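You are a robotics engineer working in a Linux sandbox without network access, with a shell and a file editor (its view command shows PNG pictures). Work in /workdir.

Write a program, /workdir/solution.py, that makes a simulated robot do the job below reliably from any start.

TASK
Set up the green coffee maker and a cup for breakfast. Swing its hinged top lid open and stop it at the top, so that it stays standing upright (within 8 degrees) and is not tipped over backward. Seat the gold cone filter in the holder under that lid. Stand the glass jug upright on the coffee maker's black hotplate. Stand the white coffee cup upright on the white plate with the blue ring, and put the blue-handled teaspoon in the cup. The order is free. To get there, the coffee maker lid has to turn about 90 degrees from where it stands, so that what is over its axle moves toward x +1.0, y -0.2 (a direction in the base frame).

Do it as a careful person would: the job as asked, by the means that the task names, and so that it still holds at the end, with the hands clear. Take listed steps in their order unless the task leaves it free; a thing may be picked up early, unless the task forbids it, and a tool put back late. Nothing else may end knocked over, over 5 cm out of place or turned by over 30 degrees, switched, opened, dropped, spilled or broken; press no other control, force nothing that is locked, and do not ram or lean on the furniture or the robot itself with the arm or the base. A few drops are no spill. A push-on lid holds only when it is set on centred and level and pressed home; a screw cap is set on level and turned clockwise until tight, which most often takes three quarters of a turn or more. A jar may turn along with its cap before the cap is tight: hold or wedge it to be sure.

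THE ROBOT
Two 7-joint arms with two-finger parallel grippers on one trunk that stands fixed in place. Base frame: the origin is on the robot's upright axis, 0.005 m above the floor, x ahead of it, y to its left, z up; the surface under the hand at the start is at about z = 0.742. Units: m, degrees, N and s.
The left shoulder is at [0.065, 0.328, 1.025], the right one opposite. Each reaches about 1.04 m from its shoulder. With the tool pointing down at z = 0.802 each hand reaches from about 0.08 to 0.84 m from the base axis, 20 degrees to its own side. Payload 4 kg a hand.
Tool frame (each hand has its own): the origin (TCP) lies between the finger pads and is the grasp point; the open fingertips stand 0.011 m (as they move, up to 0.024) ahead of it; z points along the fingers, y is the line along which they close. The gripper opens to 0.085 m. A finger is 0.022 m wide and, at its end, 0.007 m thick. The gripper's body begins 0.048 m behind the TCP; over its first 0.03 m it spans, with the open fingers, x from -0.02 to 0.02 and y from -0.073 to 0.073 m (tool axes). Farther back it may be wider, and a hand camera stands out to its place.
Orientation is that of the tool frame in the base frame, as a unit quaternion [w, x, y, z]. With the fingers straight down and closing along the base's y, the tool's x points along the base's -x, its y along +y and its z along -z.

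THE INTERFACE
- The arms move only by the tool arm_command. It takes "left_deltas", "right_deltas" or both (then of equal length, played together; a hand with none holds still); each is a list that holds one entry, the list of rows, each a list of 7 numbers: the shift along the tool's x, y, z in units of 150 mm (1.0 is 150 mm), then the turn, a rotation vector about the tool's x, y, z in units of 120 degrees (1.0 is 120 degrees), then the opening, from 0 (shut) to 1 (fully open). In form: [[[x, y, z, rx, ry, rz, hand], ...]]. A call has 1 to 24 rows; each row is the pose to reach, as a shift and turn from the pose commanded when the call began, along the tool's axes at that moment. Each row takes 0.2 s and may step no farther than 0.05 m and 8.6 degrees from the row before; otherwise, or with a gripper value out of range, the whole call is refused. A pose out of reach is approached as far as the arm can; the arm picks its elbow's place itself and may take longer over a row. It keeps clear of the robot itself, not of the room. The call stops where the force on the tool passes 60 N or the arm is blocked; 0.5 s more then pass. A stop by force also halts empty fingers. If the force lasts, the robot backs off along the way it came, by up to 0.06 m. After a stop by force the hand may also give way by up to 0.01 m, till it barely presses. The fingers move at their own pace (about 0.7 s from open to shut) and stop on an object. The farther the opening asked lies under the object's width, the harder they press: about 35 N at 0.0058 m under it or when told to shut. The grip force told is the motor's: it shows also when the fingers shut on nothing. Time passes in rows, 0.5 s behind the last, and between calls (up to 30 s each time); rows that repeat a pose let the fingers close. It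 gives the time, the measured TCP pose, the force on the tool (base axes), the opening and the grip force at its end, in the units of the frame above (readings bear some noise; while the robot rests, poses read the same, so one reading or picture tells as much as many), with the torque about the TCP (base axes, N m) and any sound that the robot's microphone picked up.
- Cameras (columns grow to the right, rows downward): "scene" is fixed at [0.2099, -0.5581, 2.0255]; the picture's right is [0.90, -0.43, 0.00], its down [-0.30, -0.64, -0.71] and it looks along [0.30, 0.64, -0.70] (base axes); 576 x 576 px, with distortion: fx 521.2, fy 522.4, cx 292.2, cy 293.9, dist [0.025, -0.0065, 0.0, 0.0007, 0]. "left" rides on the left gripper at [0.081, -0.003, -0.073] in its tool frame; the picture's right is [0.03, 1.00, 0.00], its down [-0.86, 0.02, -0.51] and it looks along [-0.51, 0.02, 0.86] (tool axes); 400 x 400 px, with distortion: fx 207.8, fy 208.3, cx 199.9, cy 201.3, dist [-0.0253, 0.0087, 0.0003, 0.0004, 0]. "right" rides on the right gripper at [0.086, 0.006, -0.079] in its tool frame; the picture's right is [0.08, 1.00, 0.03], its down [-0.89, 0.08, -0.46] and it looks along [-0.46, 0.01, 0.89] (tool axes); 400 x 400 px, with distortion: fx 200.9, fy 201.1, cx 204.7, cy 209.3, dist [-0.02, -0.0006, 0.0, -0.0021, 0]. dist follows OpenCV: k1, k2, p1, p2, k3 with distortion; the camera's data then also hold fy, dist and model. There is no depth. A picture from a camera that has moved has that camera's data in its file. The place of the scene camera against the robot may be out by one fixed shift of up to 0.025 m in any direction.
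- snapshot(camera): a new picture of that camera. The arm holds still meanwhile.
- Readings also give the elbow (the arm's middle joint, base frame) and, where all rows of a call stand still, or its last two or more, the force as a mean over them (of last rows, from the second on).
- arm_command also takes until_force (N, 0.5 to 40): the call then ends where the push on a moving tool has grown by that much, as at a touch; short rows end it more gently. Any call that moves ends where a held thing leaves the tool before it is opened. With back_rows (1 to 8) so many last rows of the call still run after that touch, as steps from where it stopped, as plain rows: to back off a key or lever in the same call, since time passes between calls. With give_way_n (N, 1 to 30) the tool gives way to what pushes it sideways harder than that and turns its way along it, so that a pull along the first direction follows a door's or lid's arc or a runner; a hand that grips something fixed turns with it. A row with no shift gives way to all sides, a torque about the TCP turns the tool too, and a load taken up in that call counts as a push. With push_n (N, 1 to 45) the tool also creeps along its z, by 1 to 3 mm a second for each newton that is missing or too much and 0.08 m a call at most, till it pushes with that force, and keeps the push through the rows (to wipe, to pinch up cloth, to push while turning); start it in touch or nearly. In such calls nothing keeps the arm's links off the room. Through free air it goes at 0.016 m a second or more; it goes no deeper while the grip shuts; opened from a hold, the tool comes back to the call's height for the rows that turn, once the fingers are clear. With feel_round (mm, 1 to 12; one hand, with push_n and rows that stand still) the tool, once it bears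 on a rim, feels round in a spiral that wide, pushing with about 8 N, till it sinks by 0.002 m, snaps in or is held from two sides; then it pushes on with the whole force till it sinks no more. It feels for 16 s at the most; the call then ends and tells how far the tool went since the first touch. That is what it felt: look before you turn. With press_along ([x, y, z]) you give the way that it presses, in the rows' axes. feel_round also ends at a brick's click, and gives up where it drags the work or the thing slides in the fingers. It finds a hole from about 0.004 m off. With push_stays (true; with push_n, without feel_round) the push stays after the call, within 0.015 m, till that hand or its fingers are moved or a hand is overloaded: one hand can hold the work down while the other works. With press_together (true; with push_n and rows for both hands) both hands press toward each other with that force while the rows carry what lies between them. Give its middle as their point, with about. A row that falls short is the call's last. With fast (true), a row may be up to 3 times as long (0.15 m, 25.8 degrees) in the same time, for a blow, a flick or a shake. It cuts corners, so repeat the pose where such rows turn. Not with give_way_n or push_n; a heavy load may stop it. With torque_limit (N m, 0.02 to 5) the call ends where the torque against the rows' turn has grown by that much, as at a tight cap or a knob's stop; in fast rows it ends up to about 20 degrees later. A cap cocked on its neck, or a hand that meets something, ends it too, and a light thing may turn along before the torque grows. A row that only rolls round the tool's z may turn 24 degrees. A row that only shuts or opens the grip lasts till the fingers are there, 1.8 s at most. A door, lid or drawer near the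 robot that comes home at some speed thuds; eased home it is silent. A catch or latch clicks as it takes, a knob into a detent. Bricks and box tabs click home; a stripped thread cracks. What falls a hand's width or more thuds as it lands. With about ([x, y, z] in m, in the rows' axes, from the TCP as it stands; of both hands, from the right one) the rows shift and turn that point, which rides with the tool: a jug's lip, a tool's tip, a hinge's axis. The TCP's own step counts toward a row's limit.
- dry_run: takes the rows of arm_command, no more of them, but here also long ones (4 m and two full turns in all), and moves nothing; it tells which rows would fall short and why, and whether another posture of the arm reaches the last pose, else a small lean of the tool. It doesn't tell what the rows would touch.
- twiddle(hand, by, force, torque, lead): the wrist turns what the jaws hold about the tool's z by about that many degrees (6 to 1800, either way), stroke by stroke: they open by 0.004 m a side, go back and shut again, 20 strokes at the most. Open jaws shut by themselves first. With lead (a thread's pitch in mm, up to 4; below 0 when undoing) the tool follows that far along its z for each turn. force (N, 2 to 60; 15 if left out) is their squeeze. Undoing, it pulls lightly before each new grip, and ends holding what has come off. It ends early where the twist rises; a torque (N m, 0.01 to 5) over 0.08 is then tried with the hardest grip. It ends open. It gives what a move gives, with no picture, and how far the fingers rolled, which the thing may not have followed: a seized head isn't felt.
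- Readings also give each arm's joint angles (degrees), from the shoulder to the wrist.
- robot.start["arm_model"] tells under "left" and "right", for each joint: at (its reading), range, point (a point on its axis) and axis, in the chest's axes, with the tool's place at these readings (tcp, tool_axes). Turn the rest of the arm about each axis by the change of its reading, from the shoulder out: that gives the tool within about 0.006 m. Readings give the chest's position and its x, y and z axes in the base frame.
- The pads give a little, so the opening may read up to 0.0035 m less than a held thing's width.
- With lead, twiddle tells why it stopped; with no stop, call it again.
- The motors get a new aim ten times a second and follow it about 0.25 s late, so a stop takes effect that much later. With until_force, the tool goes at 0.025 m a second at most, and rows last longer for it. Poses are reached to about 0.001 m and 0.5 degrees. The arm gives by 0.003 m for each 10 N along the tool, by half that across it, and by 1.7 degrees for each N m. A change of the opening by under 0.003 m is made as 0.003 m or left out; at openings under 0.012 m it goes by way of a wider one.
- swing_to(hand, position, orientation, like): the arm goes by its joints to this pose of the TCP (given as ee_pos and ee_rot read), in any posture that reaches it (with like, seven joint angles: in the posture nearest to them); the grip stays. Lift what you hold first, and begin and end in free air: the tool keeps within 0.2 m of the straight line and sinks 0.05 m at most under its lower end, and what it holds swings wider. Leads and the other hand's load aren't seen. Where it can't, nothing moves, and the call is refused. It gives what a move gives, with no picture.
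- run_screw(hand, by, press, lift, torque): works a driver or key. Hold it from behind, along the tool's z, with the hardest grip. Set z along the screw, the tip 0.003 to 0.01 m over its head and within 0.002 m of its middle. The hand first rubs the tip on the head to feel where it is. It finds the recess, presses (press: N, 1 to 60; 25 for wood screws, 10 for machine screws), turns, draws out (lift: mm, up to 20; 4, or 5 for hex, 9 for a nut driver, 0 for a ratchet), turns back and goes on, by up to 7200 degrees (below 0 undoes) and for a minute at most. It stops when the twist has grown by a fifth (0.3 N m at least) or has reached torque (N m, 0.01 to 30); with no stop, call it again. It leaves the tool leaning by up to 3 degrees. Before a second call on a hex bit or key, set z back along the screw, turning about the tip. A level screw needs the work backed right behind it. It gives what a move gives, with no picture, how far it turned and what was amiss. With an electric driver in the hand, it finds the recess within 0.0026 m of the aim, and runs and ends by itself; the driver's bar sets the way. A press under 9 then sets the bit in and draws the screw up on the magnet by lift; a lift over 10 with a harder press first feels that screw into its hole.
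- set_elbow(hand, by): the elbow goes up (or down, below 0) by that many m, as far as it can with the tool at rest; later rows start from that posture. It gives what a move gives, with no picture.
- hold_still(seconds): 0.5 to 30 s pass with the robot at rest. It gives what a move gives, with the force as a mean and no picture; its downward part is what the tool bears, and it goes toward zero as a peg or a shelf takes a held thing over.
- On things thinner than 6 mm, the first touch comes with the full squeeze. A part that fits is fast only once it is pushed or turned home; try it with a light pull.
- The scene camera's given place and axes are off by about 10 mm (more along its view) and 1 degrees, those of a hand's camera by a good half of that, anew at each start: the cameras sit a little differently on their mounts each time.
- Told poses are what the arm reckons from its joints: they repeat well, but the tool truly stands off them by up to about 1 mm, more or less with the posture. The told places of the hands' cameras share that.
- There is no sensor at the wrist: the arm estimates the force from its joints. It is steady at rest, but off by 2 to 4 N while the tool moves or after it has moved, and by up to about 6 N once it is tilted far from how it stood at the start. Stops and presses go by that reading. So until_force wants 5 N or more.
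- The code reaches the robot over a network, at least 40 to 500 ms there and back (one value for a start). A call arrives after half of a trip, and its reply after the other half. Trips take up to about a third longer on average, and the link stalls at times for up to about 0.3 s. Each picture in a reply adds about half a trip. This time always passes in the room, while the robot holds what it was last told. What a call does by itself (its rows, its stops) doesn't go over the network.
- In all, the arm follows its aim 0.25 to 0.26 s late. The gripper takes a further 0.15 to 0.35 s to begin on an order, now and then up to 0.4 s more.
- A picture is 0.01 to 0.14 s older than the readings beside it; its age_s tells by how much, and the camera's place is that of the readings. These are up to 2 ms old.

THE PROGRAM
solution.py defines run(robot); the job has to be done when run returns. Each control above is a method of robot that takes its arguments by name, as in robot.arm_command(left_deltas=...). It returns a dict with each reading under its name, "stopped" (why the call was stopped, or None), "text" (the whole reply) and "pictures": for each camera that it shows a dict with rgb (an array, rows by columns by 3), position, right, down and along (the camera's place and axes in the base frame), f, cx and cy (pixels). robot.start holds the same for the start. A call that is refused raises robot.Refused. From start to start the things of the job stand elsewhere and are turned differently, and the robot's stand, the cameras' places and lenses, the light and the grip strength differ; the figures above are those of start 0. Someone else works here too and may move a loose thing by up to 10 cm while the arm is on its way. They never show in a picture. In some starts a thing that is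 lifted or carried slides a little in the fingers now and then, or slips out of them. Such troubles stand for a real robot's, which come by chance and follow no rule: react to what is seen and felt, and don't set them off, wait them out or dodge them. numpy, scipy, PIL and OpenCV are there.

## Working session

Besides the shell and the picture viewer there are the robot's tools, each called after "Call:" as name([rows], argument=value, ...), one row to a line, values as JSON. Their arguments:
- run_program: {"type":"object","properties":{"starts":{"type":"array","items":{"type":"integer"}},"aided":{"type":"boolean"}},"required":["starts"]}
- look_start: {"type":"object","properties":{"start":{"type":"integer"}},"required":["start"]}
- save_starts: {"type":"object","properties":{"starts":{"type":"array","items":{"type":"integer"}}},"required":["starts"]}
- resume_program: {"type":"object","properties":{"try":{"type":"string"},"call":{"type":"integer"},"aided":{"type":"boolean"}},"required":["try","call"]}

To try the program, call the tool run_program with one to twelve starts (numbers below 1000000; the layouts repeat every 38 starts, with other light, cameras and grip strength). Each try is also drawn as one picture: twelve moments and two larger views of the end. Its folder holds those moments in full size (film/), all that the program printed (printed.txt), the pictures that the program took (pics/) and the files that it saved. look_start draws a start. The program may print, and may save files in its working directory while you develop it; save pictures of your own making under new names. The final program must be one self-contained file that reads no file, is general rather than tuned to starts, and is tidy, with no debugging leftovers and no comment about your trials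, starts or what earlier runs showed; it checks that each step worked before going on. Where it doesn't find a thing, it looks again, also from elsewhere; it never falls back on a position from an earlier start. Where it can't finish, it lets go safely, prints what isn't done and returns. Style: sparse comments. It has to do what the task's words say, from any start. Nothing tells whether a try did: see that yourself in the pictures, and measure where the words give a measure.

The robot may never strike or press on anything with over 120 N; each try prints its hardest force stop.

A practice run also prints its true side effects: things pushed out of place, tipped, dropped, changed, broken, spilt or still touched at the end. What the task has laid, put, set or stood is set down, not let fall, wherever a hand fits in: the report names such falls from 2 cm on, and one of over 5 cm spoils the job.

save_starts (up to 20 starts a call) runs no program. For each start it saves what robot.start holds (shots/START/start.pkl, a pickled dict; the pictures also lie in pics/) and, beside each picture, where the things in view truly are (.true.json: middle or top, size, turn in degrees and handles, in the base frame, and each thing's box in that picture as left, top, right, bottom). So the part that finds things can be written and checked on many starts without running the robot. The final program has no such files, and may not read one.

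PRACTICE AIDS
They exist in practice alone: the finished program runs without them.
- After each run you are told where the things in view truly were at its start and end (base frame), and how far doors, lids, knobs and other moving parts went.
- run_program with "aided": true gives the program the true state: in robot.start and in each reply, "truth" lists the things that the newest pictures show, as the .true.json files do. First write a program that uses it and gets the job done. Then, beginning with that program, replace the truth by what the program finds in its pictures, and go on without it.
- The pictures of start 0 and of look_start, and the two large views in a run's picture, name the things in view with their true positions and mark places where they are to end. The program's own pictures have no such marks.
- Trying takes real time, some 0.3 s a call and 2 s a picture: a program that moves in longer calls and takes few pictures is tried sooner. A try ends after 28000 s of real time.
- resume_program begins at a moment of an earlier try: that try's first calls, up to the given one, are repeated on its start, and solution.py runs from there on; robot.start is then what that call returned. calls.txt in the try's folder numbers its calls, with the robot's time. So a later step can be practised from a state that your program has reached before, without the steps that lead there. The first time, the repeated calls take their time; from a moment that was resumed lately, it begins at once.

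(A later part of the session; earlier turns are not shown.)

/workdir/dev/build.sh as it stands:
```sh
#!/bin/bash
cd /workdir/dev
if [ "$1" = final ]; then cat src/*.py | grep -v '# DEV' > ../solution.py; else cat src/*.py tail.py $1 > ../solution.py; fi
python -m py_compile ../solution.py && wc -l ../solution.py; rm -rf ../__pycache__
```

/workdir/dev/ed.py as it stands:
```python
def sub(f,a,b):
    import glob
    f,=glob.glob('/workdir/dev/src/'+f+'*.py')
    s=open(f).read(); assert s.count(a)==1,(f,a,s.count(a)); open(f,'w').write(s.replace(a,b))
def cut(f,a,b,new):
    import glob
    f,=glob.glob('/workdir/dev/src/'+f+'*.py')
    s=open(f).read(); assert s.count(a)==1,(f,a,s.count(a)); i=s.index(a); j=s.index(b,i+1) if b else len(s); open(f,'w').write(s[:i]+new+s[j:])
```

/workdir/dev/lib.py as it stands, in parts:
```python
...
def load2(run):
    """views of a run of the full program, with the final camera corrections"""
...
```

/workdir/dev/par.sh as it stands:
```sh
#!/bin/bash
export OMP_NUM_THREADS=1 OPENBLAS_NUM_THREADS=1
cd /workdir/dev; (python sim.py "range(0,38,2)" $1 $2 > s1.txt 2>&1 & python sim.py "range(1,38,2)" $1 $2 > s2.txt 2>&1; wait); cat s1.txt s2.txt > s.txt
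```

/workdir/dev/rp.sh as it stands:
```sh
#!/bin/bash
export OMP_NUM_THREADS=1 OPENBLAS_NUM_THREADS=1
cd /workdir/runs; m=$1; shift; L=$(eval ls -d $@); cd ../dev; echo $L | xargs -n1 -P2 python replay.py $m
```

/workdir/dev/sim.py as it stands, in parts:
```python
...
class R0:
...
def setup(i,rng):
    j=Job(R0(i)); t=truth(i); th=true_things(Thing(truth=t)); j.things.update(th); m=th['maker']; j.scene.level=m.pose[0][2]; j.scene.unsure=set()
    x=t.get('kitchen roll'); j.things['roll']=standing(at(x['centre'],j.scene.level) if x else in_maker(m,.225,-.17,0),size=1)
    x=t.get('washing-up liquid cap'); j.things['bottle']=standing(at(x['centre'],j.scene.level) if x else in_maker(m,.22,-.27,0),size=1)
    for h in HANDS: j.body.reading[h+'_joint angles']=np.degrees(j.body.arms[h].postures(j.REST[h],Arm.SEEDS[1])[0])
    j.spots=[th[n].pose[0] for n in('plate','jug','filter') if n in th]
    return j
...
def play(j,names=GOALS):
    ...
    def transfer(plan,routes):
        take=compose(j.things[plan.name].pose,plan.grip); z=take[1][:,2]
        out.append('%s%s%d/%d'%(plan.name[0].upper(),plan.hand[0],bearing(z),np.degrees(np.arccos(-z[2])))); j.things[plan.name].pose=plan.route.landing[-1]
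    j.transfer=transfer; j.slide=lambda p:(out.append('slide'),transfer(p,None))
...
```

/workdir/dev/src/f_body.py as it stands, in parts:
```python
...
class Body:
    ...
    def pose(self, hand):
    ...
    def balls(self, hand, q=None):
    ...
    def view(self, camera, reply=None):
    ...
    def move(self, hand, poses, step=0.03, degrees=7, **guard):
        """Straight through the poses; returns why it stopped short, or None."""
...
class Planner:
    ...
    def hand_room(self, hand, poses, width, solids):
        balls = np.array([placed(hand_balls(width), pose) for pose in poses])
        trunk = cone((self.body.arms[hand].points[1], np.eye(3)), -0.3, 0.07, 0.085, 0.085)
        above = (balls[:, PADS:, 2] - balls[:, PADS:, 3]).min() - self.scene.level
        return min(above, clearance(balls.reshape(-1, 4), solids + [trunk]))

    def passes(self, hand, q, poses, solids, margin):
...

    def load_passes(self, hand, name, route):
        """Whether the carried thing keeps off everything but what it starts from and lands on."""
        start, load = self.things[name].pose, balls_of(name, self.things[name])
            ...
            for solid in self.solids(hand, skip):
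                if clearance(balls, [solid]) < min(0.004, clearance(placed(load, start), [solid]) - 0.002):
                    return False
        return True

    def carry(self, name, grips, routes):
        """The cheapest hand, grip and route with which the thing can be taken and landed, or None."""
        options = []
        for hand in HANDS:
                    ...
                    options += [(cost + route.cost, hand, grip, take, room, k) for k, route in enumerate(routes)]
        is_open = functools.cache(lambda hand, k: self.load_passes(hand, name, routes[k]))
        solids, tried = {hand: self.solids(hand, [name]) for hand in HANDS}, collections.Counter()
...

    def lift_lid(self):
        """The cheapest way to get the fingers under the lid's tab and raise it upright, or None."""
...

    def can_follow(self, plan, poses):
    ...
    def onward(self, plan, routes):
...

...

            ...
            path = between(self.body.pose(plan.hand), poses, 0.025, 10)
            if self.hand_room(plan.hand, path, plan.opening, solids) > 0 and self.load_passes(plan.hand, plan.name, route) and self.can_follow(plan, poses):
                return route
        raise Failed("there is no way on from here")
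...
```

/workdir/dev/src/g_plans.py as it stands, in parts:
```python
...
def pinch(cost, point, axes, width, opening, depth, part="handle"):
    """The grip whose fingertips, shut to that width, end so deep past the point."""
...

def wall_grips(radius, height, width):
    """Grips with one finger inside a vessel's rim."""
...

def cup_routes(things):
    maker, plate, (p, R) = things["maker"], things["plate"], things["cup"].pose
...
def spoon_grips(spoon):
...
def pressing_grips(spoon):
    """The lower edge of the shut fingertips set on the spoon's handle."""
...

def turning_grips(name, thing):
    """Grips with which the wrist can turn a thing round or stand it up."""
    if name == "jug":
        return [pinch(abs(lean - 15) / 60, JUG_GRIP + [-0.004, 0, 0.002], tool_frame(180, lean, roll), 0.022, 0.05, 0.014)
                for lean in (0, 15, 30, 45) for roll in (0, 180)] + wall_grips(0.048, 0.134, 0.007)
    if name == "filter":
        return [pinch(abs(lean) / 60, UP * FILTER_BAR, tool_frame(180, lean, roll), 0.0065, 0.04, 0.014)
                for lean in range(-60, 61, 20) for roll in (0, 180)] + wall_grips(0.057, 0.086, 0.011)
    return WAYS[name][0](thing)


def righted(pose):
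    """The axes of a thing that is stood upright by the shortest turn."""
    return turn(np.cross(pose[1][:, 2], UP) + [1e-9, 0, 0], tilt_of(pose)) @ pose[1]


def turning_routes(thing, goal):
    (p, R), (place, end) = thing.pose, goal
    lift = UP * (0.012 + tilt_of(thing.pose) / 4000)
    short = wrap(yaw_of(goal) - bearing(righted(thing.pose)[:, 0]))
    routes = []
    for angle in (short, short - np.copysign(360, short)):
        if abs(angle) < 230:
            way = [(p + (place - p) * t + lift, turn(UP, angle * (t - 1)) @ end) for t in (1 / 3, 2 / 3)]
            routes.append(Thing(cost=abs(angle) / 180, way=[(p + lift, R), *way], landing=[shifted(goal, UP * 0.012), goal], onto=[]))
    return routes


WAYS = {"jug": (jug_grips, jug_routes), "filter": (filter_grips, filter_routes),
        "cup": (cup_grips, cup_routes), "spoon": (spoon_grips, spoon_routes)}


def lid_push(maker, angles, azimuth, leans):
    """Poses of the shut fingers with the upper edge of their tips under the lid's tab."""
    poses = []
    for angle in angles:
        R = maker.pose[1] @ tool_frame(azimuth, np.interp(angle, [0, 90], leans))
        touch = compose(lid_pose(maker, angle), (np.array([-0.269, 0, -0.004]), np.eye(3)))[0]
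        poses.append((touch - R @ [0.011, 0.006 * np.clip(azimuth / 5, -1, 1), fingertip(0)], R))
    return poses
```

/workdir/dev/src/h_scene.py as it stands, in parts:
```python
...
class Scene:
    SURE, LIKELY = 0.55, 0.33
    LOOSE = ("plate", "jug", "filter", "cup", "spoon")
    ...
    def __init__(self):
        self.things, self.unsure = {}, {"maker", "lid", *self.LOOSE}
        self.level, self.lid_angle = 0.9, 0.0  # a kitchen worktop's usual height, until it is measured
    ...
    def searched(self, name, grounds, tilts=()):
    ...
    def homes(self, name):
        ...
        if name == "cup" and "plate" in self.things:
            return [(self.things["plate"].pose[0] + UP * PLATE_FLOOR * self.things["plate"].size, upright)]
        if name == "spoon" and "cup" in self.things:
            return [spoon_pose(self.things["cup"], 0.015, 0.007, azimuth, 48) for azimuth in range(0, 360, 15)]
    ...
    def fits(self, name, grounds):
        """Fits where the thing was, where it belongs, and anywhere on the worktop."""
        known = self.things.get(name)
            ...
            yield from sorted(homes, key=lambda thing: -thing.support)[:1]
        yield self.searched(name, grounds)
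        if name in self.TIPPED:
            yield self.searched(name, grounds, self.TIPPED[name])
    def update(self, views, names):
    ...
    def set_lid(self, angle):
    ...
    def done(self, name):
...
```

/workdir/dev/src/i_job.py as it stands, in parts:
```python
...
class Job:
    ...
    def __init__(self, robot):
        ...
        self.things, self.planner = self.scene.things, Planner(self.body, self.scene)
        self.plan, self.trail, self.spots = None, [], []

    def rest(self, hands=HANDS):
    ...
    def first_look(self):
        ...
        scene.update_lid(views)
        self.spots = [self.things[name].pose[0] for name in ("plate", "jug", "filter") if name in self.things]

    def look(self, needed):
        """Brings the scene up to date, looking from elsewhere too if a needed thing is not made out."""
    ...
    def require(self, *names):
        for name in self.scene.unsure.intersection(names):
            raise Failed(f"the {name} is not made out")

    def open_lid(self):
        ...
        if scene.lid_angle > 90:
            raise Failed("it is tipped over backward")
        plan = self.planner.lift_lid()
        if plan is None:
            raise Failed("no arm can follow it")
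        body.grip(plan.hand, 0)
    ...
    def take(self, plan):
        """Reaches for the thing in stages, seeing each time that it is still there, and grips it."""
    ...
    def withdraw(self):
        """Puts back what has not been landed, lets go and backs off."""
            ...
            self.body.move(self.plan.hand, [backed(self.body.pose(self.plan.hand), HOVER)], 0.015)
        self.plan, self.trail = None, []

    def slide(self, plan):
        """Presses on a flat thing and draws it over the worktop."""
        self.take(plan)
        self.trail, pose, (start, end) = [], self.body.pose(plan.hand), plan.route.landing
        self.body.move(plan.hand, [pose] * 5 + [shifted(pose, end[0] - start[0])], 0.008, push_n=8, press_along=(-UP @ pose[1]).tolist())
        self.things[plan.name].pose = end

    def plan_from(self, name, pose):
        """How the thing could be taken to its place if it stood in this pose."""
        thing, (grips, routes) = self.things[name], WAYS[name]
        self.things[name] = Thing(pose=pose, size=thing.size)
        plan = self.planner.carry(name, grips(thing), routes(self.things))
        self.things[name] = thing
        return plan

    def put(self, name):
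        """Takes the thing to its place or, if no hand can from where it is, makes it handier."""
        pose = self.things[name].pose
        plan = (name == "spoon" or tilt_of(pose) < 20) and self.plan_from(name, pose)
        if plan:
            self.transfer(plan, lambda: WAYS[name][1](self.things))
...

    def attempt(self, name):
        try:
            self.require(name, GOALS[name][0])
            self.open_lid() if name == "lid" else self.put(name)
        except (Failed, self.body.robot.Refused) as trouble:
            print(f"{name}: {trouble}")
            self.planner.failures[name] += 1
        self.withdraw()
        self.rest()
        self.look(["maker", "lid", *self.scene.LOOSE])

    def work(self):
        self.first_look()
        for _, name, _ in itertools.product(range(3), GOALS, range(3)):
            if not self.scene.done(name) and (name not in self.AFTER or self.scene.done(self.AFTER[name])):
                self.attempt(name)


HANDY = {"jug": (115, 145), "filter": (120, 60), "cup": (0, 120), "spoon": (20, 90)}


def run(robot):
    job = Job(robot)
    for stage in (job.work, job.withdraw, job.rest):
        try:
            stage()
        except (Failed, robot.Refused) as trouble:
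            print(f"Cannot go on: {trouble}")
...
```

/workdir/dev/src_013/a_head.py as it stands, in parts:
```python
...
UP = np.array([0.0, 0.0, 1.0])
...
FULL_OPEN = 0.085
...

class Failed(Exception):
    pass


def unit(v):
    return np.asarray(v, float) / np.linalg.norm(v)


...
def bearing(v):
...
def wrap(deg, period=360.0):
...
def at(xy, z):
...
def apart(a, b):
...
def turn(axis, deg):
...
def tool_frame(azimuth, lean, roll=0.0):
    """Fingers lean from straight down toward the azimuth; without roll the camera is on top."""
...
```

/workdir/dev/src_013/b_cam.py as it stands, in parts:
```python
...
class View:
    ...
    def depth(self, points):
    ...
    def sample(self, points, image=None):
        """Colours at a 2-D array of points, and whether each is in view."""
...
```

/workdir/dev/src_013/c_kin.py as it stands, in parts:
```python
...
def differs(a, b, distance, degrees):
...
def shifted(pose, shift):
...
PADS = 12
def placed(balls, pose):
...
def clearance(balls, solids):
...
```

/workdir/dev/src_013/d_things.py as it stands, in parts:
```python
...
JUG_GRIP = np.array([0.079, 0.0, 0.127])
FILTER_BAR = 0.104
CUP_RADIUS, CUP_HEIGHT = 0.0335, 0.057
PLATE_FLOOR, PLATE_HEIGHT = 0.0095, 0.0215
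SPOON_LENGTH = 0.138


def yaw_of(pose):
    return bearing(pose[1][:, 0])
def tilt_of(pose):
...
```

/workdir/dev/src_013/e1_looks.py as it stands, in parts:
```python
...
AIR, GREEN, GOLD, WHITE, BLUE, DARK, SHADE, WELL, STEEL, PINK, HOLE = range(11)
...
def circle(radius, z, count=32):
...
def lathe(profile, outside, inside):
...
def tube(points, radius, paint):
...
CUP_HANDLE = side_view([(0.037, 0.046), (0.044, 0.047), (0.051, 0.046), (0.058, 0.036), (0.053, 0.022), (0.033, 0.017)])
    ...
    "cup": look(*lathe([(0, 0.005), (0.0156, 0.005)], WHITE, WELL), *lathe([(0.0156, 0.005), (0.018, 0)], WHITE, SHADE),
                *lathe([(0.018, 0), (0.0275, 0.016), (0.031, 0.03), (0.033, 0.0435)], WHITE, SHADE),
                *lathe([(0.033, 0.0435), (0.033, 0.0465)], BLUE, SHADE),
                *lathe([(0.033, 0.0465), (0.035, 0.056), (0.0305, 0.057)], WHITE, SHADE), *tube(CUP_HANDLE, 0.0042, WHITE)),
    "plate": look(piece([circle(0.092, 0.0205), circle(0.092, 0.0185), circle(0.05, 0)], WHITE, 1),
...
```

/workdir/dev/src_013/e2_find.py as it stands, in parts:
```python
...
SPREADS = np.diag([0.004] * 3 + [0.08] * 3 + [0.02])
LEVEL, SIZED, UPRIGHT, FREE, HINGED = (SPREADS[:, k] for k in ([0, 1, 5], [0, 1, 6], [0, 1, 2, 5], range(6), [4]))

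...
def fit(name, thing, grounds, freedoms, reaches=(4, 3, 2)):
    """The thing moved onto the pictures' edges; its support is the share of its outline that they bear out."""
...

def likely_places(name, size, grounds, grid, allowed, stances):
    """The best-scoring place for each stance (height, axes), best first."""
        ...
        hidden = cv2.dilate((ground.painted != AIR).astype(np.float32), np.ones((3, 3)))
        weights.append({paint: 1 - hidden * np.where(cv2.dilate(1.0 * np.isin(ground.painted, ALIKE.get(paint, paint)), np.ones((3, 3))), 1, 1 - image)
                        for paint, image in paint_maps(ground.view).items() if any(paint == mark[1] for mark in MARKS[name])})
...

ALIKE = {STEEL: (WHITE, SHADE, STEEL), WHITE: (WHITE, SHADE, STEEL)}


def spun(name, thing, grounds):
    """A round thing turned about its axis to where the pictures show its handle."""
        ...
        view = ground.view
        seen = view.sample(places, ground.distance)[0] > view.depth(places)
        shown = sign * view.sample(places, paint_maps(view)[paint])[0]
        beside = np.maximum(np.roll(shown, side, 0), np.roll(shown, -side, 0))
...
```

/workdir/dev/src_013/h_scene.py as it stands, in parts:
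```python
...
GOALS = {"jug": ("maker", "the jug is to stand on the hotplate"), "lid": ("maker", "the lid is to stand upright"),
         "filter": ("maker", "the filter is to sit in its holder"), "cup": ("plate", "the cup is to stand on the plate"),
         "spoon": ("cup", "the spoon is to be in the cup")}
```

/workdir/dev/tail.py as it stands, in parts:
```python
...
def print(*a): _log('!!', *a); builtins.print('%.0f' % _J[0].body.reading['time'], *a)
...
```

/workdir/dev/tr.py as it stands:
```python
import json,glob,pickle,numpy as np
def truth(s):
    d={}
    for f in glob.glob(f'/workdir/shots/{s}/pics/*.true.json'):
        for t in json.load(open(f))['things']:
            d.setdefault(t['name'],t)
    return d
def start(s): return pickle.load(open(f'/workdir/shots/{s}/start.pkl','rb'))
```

```bash
cd /workdir/dev && python - <<'E'
from ed import *
sub('e1','''                *lathe([(0.018, 0), (0.0275, 0.016), (0.031, 0.03), (0.033, 0.0435)], WHITE, SHADE),
                *lathe([(0.033, 0.0435), (0.033, 0.0465)], BLUE, SHADE),
                *lathe([(0.033, 0.0465), (0.035, 0.056), (0.0305, 0.057)], WHITE, SHADE), *tube(CUP_HANDLE, 0.0042, WHITE)),''',
'''                *lathe([(0.018, 0), (0.0275, 0.016), (0.031, 0.03), (0.035, 0.056), (0.0305, 0.057)], WHITE, SHADE),
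                *tube(CUP_HANDLE, 0.0042, WHITE)),''')
sub('e2','LEVEL, SIZED, UPRIGHT, FREE, HINGED = (SPREADS[:, k] for k in ([0, 1, 5], [0, 1, 6], [0, 1, 2, 5], range(6), [4]))','LEVEL, SIZED, FREE, HINGED = (SPREADS[:, k] for k in ([0, 1, 5], [0, 1, 6], range(6), [4]))')
sub('e2','''        seen = view.sample(places, ground.distance)[0] > view.depth(places)
''','''        seen = (view.sample(places, ground.distance)[0] > view.depth(places)) & (view.sample(places, covered(ground, paint))[0] == 0)
''')
sub('e2','''np.where(cv2.dilate(1.0 * np.isin(ground.painted, ALIKE.get(paint, paint)), np.ones((3, 3))), 1, 1 - image)''','''np.maximum(covered(ground, paint), 1 - image)''')
sub('e2','''ALIKE = {STEEL: (WHITE, SHADE, STEEL), WHITE: (WHITE, SHADE, STEEL)}


''','')
sub('e2','''def likely_places(''','''def covered(ground, paint):
    """Where a known thing shows this paint or one like it."""
    alike = (WHITE, SHADE, STEEL) if paint in (WHITE, STEEL) else paint
    return cv2.dilate(np.isin(ground.painted, alike).astype(np.float32), np.ones((3, 3)))


def likely_places(''')
sub('h','SURE, LIKELY = 0.55, 0.33','SURE, LIKELY = 0.55, 0.35')
sub('h','''            return [(self.things["plate"].pose[0] + UP * PLATE_FLOOR * self.things["plate"].size, upright)]
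''','''            middle = self.things["plate"].pose[0] + UP * PLATE_FLOOR * self.things["plate"].size
            return [(middle + off, upright) for off in (0, *circle(0.018, 0, 6), *circle(0.035, 0, 12))]
''')
sub('h','''        """Fits where the thing was, where it belongs, and anywhere on the worktop."""''','''        """Fits where the thing was, where it belongs, and anywhere on the worktop: upright, propped up or tipped."""''')
sub('h','''        yield self.searched(name, grounds)
''','''        found = self.searched(name, grounds)
        yield found
        if name in WAYS:
            yield fit(name, found, grounds, FREE, (6, 5, 4, 3))
''')
sub('h','''        self.things, self.unsure = {}, {"maker", "lid", *self.LOOSE}''','''        self.things, self.unsure, self.safe_spots = {}, {"maker", "lid", *self.LOOSE}, []''')

sub('f','''        above = (balls[:, PADS:, 2] - balls[:, PADS:, 3]).min() - self.scene.level
        return min(above, clearance(balls.reshape(-1, 4), solids + [trunk]))
''','''        above = balls[..., 2] - balls[..., 3] - self.scene.level
        return -1 if above.min() < -0.002 else min(above[:, PADS:].min(), clearance(balls.reshape(-1, 4), solids + [trunk]))
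''')
sub('f','def load_passes(self, hand, name, route):','def load_passes(self, hand, name, route, margin):')
sub('f','< min(0.004, clearance(placed(load, start), [solid]) - 0.002):','< min(0, clearance(placed(load, start), [solid]) - 0.006) + 0.004 * margin:')
sub('f','self.load_passes(hand, name, routes[k]))','self.load_passes(hand, name, routes[k], 1))')
sub('f','''            if self.hand_room(plan.hand, path, plan.opening, solids) > 0 and self.load_passes(plan.hand, plan.name, route) and self.can_follow(plan, poses):
''','''            is_open = self.hand_room(plan.hand, path, plan.opening, solids) > 0 and self.load_passes(plan.hand, plan.name, route, 0)
            if is_open and self.can_follow(plan, poses):
''')
sub('f','''    def lift_lid(self):''','''    def to_place(self, name):
        thing, (grips, routes) = self.things[name], WAYS[name]
        return None if is_tipped(name, thing) else self.carry(name, grips(thing), routes(self.things))

    def to_feet(self, name):
        thing = self.things[name]
        goals = standing_goals(name, thing, [at(middle_of(thing), self.scene.level)])
        return self.carry(name, turning_grips(name, thing), [route for goal in goals for route in turning_routes(thing, goal)])

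    def supposing(self, name, pose, planning):
        thing = self.things[name]
        self.things[name] = Thing(pose=pose, size=thing.size)
        plan = planning(name)
        self.things[name] = thing
        return plan

    def to_handier(self, name):
        """A plan to stand the thing up, turn it or shift it toward a place where something has safely stood."""
        thing = self.things[name]
        here = at(middle_of(thing), self.scene.level)
        places = [here] + [here + (spot - here) * far / max(apart(spot, here), far) for far in (0.05, 0.12) for spot in self.scene.safe_spots]
        means = [(turning_grips(name, thing), standing_goals(name, thing, places), self.to_place)]
        if is_tipped(name, thing) and name in WAISTS:
            means.append((waist_grips(name, thing, (90, 110)), lying_goals(thing, places), self.to_feet))
        if name == "spoon":
            means.append((pressing_grips(thing), [shifted(thing.pose, place - here) for place in places], self.to_place))
        else:
            means.append((rim_grips(name, thing), standing_goals(name, thing, places), self.to_place))
        first = None
        for grips, goals, sequel in means:
            for goal in goals:
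                plan = differs(goal, thing.pose, 0.03, 15) and self.carry(name, grips, turning_routes(thing, goal))
                if plan and self.supposing(name, goal, sequel):
                    return plan
                first = first or plan
        return first

    def lift_lid(self):''')

cut('g','def wall_grips','def cup_routes','''def rim_grips(name, thing):
    """Grips with one finger inside a vessel."""
    radius, height, flare = RIMS[name]
    grips = []
    for azimuth, lean, roll, side in itertools.product(range(0, 360, 20), (5, 25, 45, 60), (0, 180), (-1, 1)):
        axes = tool_frame(azimuth, lean, roll)
        outward = side * axes[:, 1]
        if lean < 1200 * radius + 10:
            point, axes = thing.size * (UP * height + radius * outward), turn(np.cross(UP, outward), flare) @ axes
            grips.append(pinch(5 + abs(lean - 15) / 20, point, axes, 0.0055, 0.028, 0.015, "wall"))
    return grips


def waist_grips(name, thing, leans):
    """Grips round a vessel, the first lean being the best."""
    radius, height = thing.size * np.array(WAISTS[name])
    return [pinch(abs(lean - leans[0]) / 30 + roll / 180, UP * height, tool_frame(azimuth, lean, roll), 2 * radius, FULL_OPEN, 0.012, "wall")
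            for azimuth, lean, roll in itertools.product(range(0, 360, 15), leans, (0, 180))]


def cup_grips(cup):
    return waist_grips("cup", cup, (25, 8, 40, 55)) + rim_grips("cup", cup)


''')
cut('g','def turning_grips','WAYS =','''def turning_grips(name, thing):
    """Grips with which the wrist can turn a thing round or stand it up."""
    if name == "jug":
        return [pinch(abs(lean - 15) / 60, JUG_GRIP + [-0.004, 0, 0.002], tool_frame(180, lean, roll), 0.022, 0.05, 0.014)
                for lean in (0, 15, 30, 45) for roll in (0, 180)]
    if name == "filter":
        return [pinch(abs(lean) / 60, UP * FILTER_BAR, tool_frame(180, lean, roll), 0.0065, 0.04, 0.014)
                for lean in range(-60, 61, 20) for roll in (0, 180)]
    return waist_grips(name, thing, (25, 8, 40, 55)) if name == "cup" else spoon_grips(thing)


def is_tipped(name, thing):
    return name != "spoon" and tilt_of(thing.pose) > 20


def middle_of(thing):
    return thing.pose[0] + 0.04 * thing.pose[1][:, 2]


def righted_yaw(pose):
    """The yaw of a thing that is stood upright by the shortest turn."""
    return bearing(turn(np.cross(pose[1][:, 2], UP) + [1e-9, 0, 0], tilt_of(pose)) @ pose[1][:, 0])


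def standing_goals(name, thing, places):
    own = righted_yaw(thing.pose)
    return [(place, turn(UP, yaw)) for yaws in (HANDY_YAWS[name], (own, own + 60, own - 60)) for place in places for yaw in yaws]


def lying_goals(thing, places):
    """Still on its side, but with its mouth toward the robot."""
    (p, R), middle = thing.pose, middle_of(thing)
    turns = [turn(UP, azimuth - bearing(R[:, 2])) for azimuth in (-120, -160, 160, 120)]
    return [(at(place, middle[2]) + change @ (p - middle), change @ R) for place in places for change in turns]


def turning_routes(thing, goal):
    (p, R), (place, end) = thing.pose, goal
    lift = UP * (0.012 + tilt_of(thing.pose) / 4000)
    short = wrap(righted_yaw(goal) - righted_yaw(thing.pose))
    routes = []
    for angle in (short, short - np.copysign(360, short)):
        if abs(angle) < 230:
            way = [(p + (place - p) * t + lift, turn(UP, angle * (t - 1)) @ end) for t in (1 / 3, 2 / 3)]
            routes.append(Thing(cost=abs(angle) / 180, way=[(p + lift, R), *way], landing=[shifted(goal, UP * 0.012), goal], onto=[]))
    return routes


HANDY_YAWS = {"jug": (115, 145), "filter": (120, 60), "cup": (0, 120), "spoon": (20, 90)}
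''')
sub('d','''SPOON_LENGTH = 0.138
''','''SPOON_LENGTH = 0.138
RIMS = {"jug": (0.048, 0.134, 0), "filter": (0.057, 0.086, 12), "cup": (0.031, CUP_HEIGHT, 3)}  # radius, height, flare
WAISTS = {"filter": (0.0345, 0.016), "cup": (CUP_RADIUS, 0.04)}  # radius, height
''')
cut('i','    def slide(self','    def attempt','''    def slide(self, plan):
        """Presses on a flat thing and draws it over the worktop."""
        self.take(plan)
        self.trail, thing, pose = [], self.things[plan.name], self.body.pose(plan.hand)
        poses = [pose] * 5 + [shifted(pose, plan.route.landing[-1][0] - thing.pose[0])]
        self.body.move(plan.hand, poses, 0.008, push_n=8, press_along=(-UP @ pose[1]).tolist())
        thing.pose = plan.route.landing[-1]

    def put(self, name):
        """Takes the thing to its place or, if no hand can from where it is, makes it handier."""
        if plan := self.planner.to_place(name):
            self.transfer(plan, lambda: WAYS[name][1](self.things))
        elif not (plan := self.planner.to_handier(name)):
            raise Failed("no hand can take it from where it is")
        elif plan.width:
            self.transfer(plan, lambda: [plan.route])
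        else:
            self.slide(plan)

''')
cut('i','HANDY = ','def run','')
sub('i','self.plan, self.trail, self.spots = None, [], []','self.plan, self.trail = None, []')
sub('i','self.spots = [','scene.safe_spots = [')
s=open('sim.py').read().replace('j.spots=','j.scene.safe_spots=').replace("out.append('%s%s%d/%d'%(plan.name[0].upper(),plan.hand[0],","out.append('%s%s%d/%d'%(plan.name[0].upper()+{.028:'rim',FULL_OPEN:'w'}.get(plan.opening,''),plan.hand[0],")
open('sim.py','w').write(s)
E
cat > sim2.py <<'E'
# offline planning from a logged scene: run:view
from sim import *
for arg in sys.argv[1:]:
    run,k=arg.split(':'); V=load2(run); v=next(v for v in V if float(v.tag)>=float(k) and hasattr(v,'things'))
    j=setup(int(run.split('start')[1])%38,None); j.things.update(v.things); j.scene.level=v.level; j.scene.set_lid(90); T=time.time()
    print(arg,play(j,['jug','filter','cup','spoon']),'%.0fs'%(time.time()-T))
E
python sim2.py 015_start15:219 015_start19:251 015_start23:243 015_start26:217
time ./par.sh none,filter:70,cup:62 1; grep -c ok s.txt; grep "FAIL\|incompl\|Error" s.txt; grep -c rim s.txt; grep -c Fw s.txt
```

```text
015_start15:219 (True, ['Fwr24/33', 'Fr-67/50', 'Fl-60/44', 'Cwr49/25', 'Sr12/19']) 2s
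015_start19:251 (True, ['Fwr-57/34', 'Fr-60/74', 'Fl-60/44', 'Cwl-13/25', 'Sr6/19']) 1s
015_start23:243 (True, ['Jl-57/48', 'Jl-65/68', 'Fwr13/17', 'Fr79/63', 'Fl-60/44', 'Cwl-9/25', 'Sr0/19']) 4s
015_start26:217 (True, ['Fwl-30/24', 'Fr59/71', 'Fl-60/44', 'Cwl19/25', 'Sr-3/11']) 1s
110
8 cup FAIL Jl177/14 Jl-65/68 Lr Fr86/44 NO-cup NO-cup 3s ([0.03, -0.13], -4)
32 cup FAIL Jr69/68 Lr Fl-91/44 NO-cup NO-cup 3s ([0.1, -0.24], -27)
34 cup FAIL Jl0/0 Jl-65/59 Lr Fl-3/44 NO-cup NO-cup 4s ([0.08, -0.12], -36)
21 cup FAIL Jr95/68 Lr Fl-5/44 NO-cup NO-cup 3s ([0.07, -0.2], -4)
9
12
real	1m48.639s
user	3m27.467s
sys	0m0.698s
```

```bash
cd /workdir/dev && time ./rp.sh moved '01[345]_*' | grep -v "  0$"
```

```text
015_start19 7 68-70 cup 0.57 e15/0/1 1
015_start22 25 14-14 jug 0.83 e34/0/89; 110-112 jug? 0.00 e311/103/0; 113-121 jug? 0.01 e330/103/0; 122-130 jug? 0.02 e330/103/0 4
015_start23 25 74-76 cup 0.50 e22/12/0; 77-79 cup 0.62 e32/3/0; 80-80 cup 0.58 e32/8/0; 81-81 cup 0.61 e30/2/0; 85-87 cup 0.76 e31/0/11; 88-90 cup 0.75 e30/0/7; 91-93 cup 0.74 e30/0/4; 94-96 cup 0.74 e30/0/2 18
015_start26 25 77-79 cup 0.60 e9/0/10; 85-87 cup 0.62 e9/0/13; 93-95 cup 0.68 e5/0/17; 98-100 cup 0.87 e4/0/18; 101-103 cup 0.78 e4/0/13; 104-106 cup 0.82 e4/0/15; 107-107 cup 0.85 e4/0/17; 108-108 cup 0.68 e4/0/14 9
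real	0m42.305s
user	1m10.502s
sys	0m5.534s
```

```bash
cd /workdir/dev && python - <<'E'
from ed import *
sub('f','means.append((waist_grips(name, thing, (90, 110)), lying_goals(thing, places), self.to_feet))','means.append((waist_grips(name, thing, (90, 110)) + turning_grips(name, thing), lying_goals(thing, places), self.to_feet))')
sub('g','waist_grips(name, thing, (25, 8, 40, 55)) if name','waist_grips(name, thing, (25, 8, 40, 55, 70)) if name')
sub('a','''class Failed(Exception):
    pass
''','''class Failed(Exception):
    """A step has gone wrong."""


class Stuck(Failed):
    """A step cannot be begun as things stand."""
''')
sub('i','raise Failed(f"the {name} is not made out")','raise Stuck(f"the {name} is not made out")')
sub('i','raise Failed("it is tipped over backward")','raise Stuck("it is tipped over backward")')
sub('i','raise Failed("no arm can follow it")','raise Stuck("no arm can follow it")')
sub('i','raise Failed("no hand can take it from where it is")','raise Stuck("no hand can take it from where it is")')
cut('i','    def attempt','def run','''    def attempt(self, name):
        """Tries one step; tells whether it is worth going on with this thing."""
        hopeful = True
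        try:
            self.require(name, GOALS[name][0])
            self.open_lid() if name == "lid" else self.put(name)
        except (Failed, self.body.robot.Refused) as trouble:
            print(f"{name}: {trouble}")
            self.planner.failures[name] += 1
            hopeful = not isinstance(trouble, Stuck)
        self.withdraw()
        self.rest()
        self.look(["maker", "lid", *self.scene.LOOSE])
        return hopeful

    def is_due(self, name):
        return not self.scene.done(name) and (name not in self.AFTER or self.scene.done(self.AFTER[name]))

    def work(self):
        self.first_look()
        for name in [*GOALS] * 3:
            for _ in range(5):
                if not (self.is_due(name) and self.attempt(name)):
                    break


''')
E
./par.sh cup:62 1; grep -c ok s.txt; grep "FAIL\|incompl\|Error" s.txt; ./build.sh drop.py
```

```text
35
8 cup FAIL Jl177/14 Jl-65/68 Lr Fr86/44 NO-cup NO-cup 5s ([0.03, -0.13], -4)
34 cup FAIL Jl0/0 Jl-65/59 Lr Fl-3/44 NO-cup NO-cup 5s ([0.08, -0.12], -36)
21 cup FAIL Jr95/68 Lr Fl-5/44 NO-cup NO-cup 4s ([0.07, -0.2], -4)
1669 ../solution.py
```

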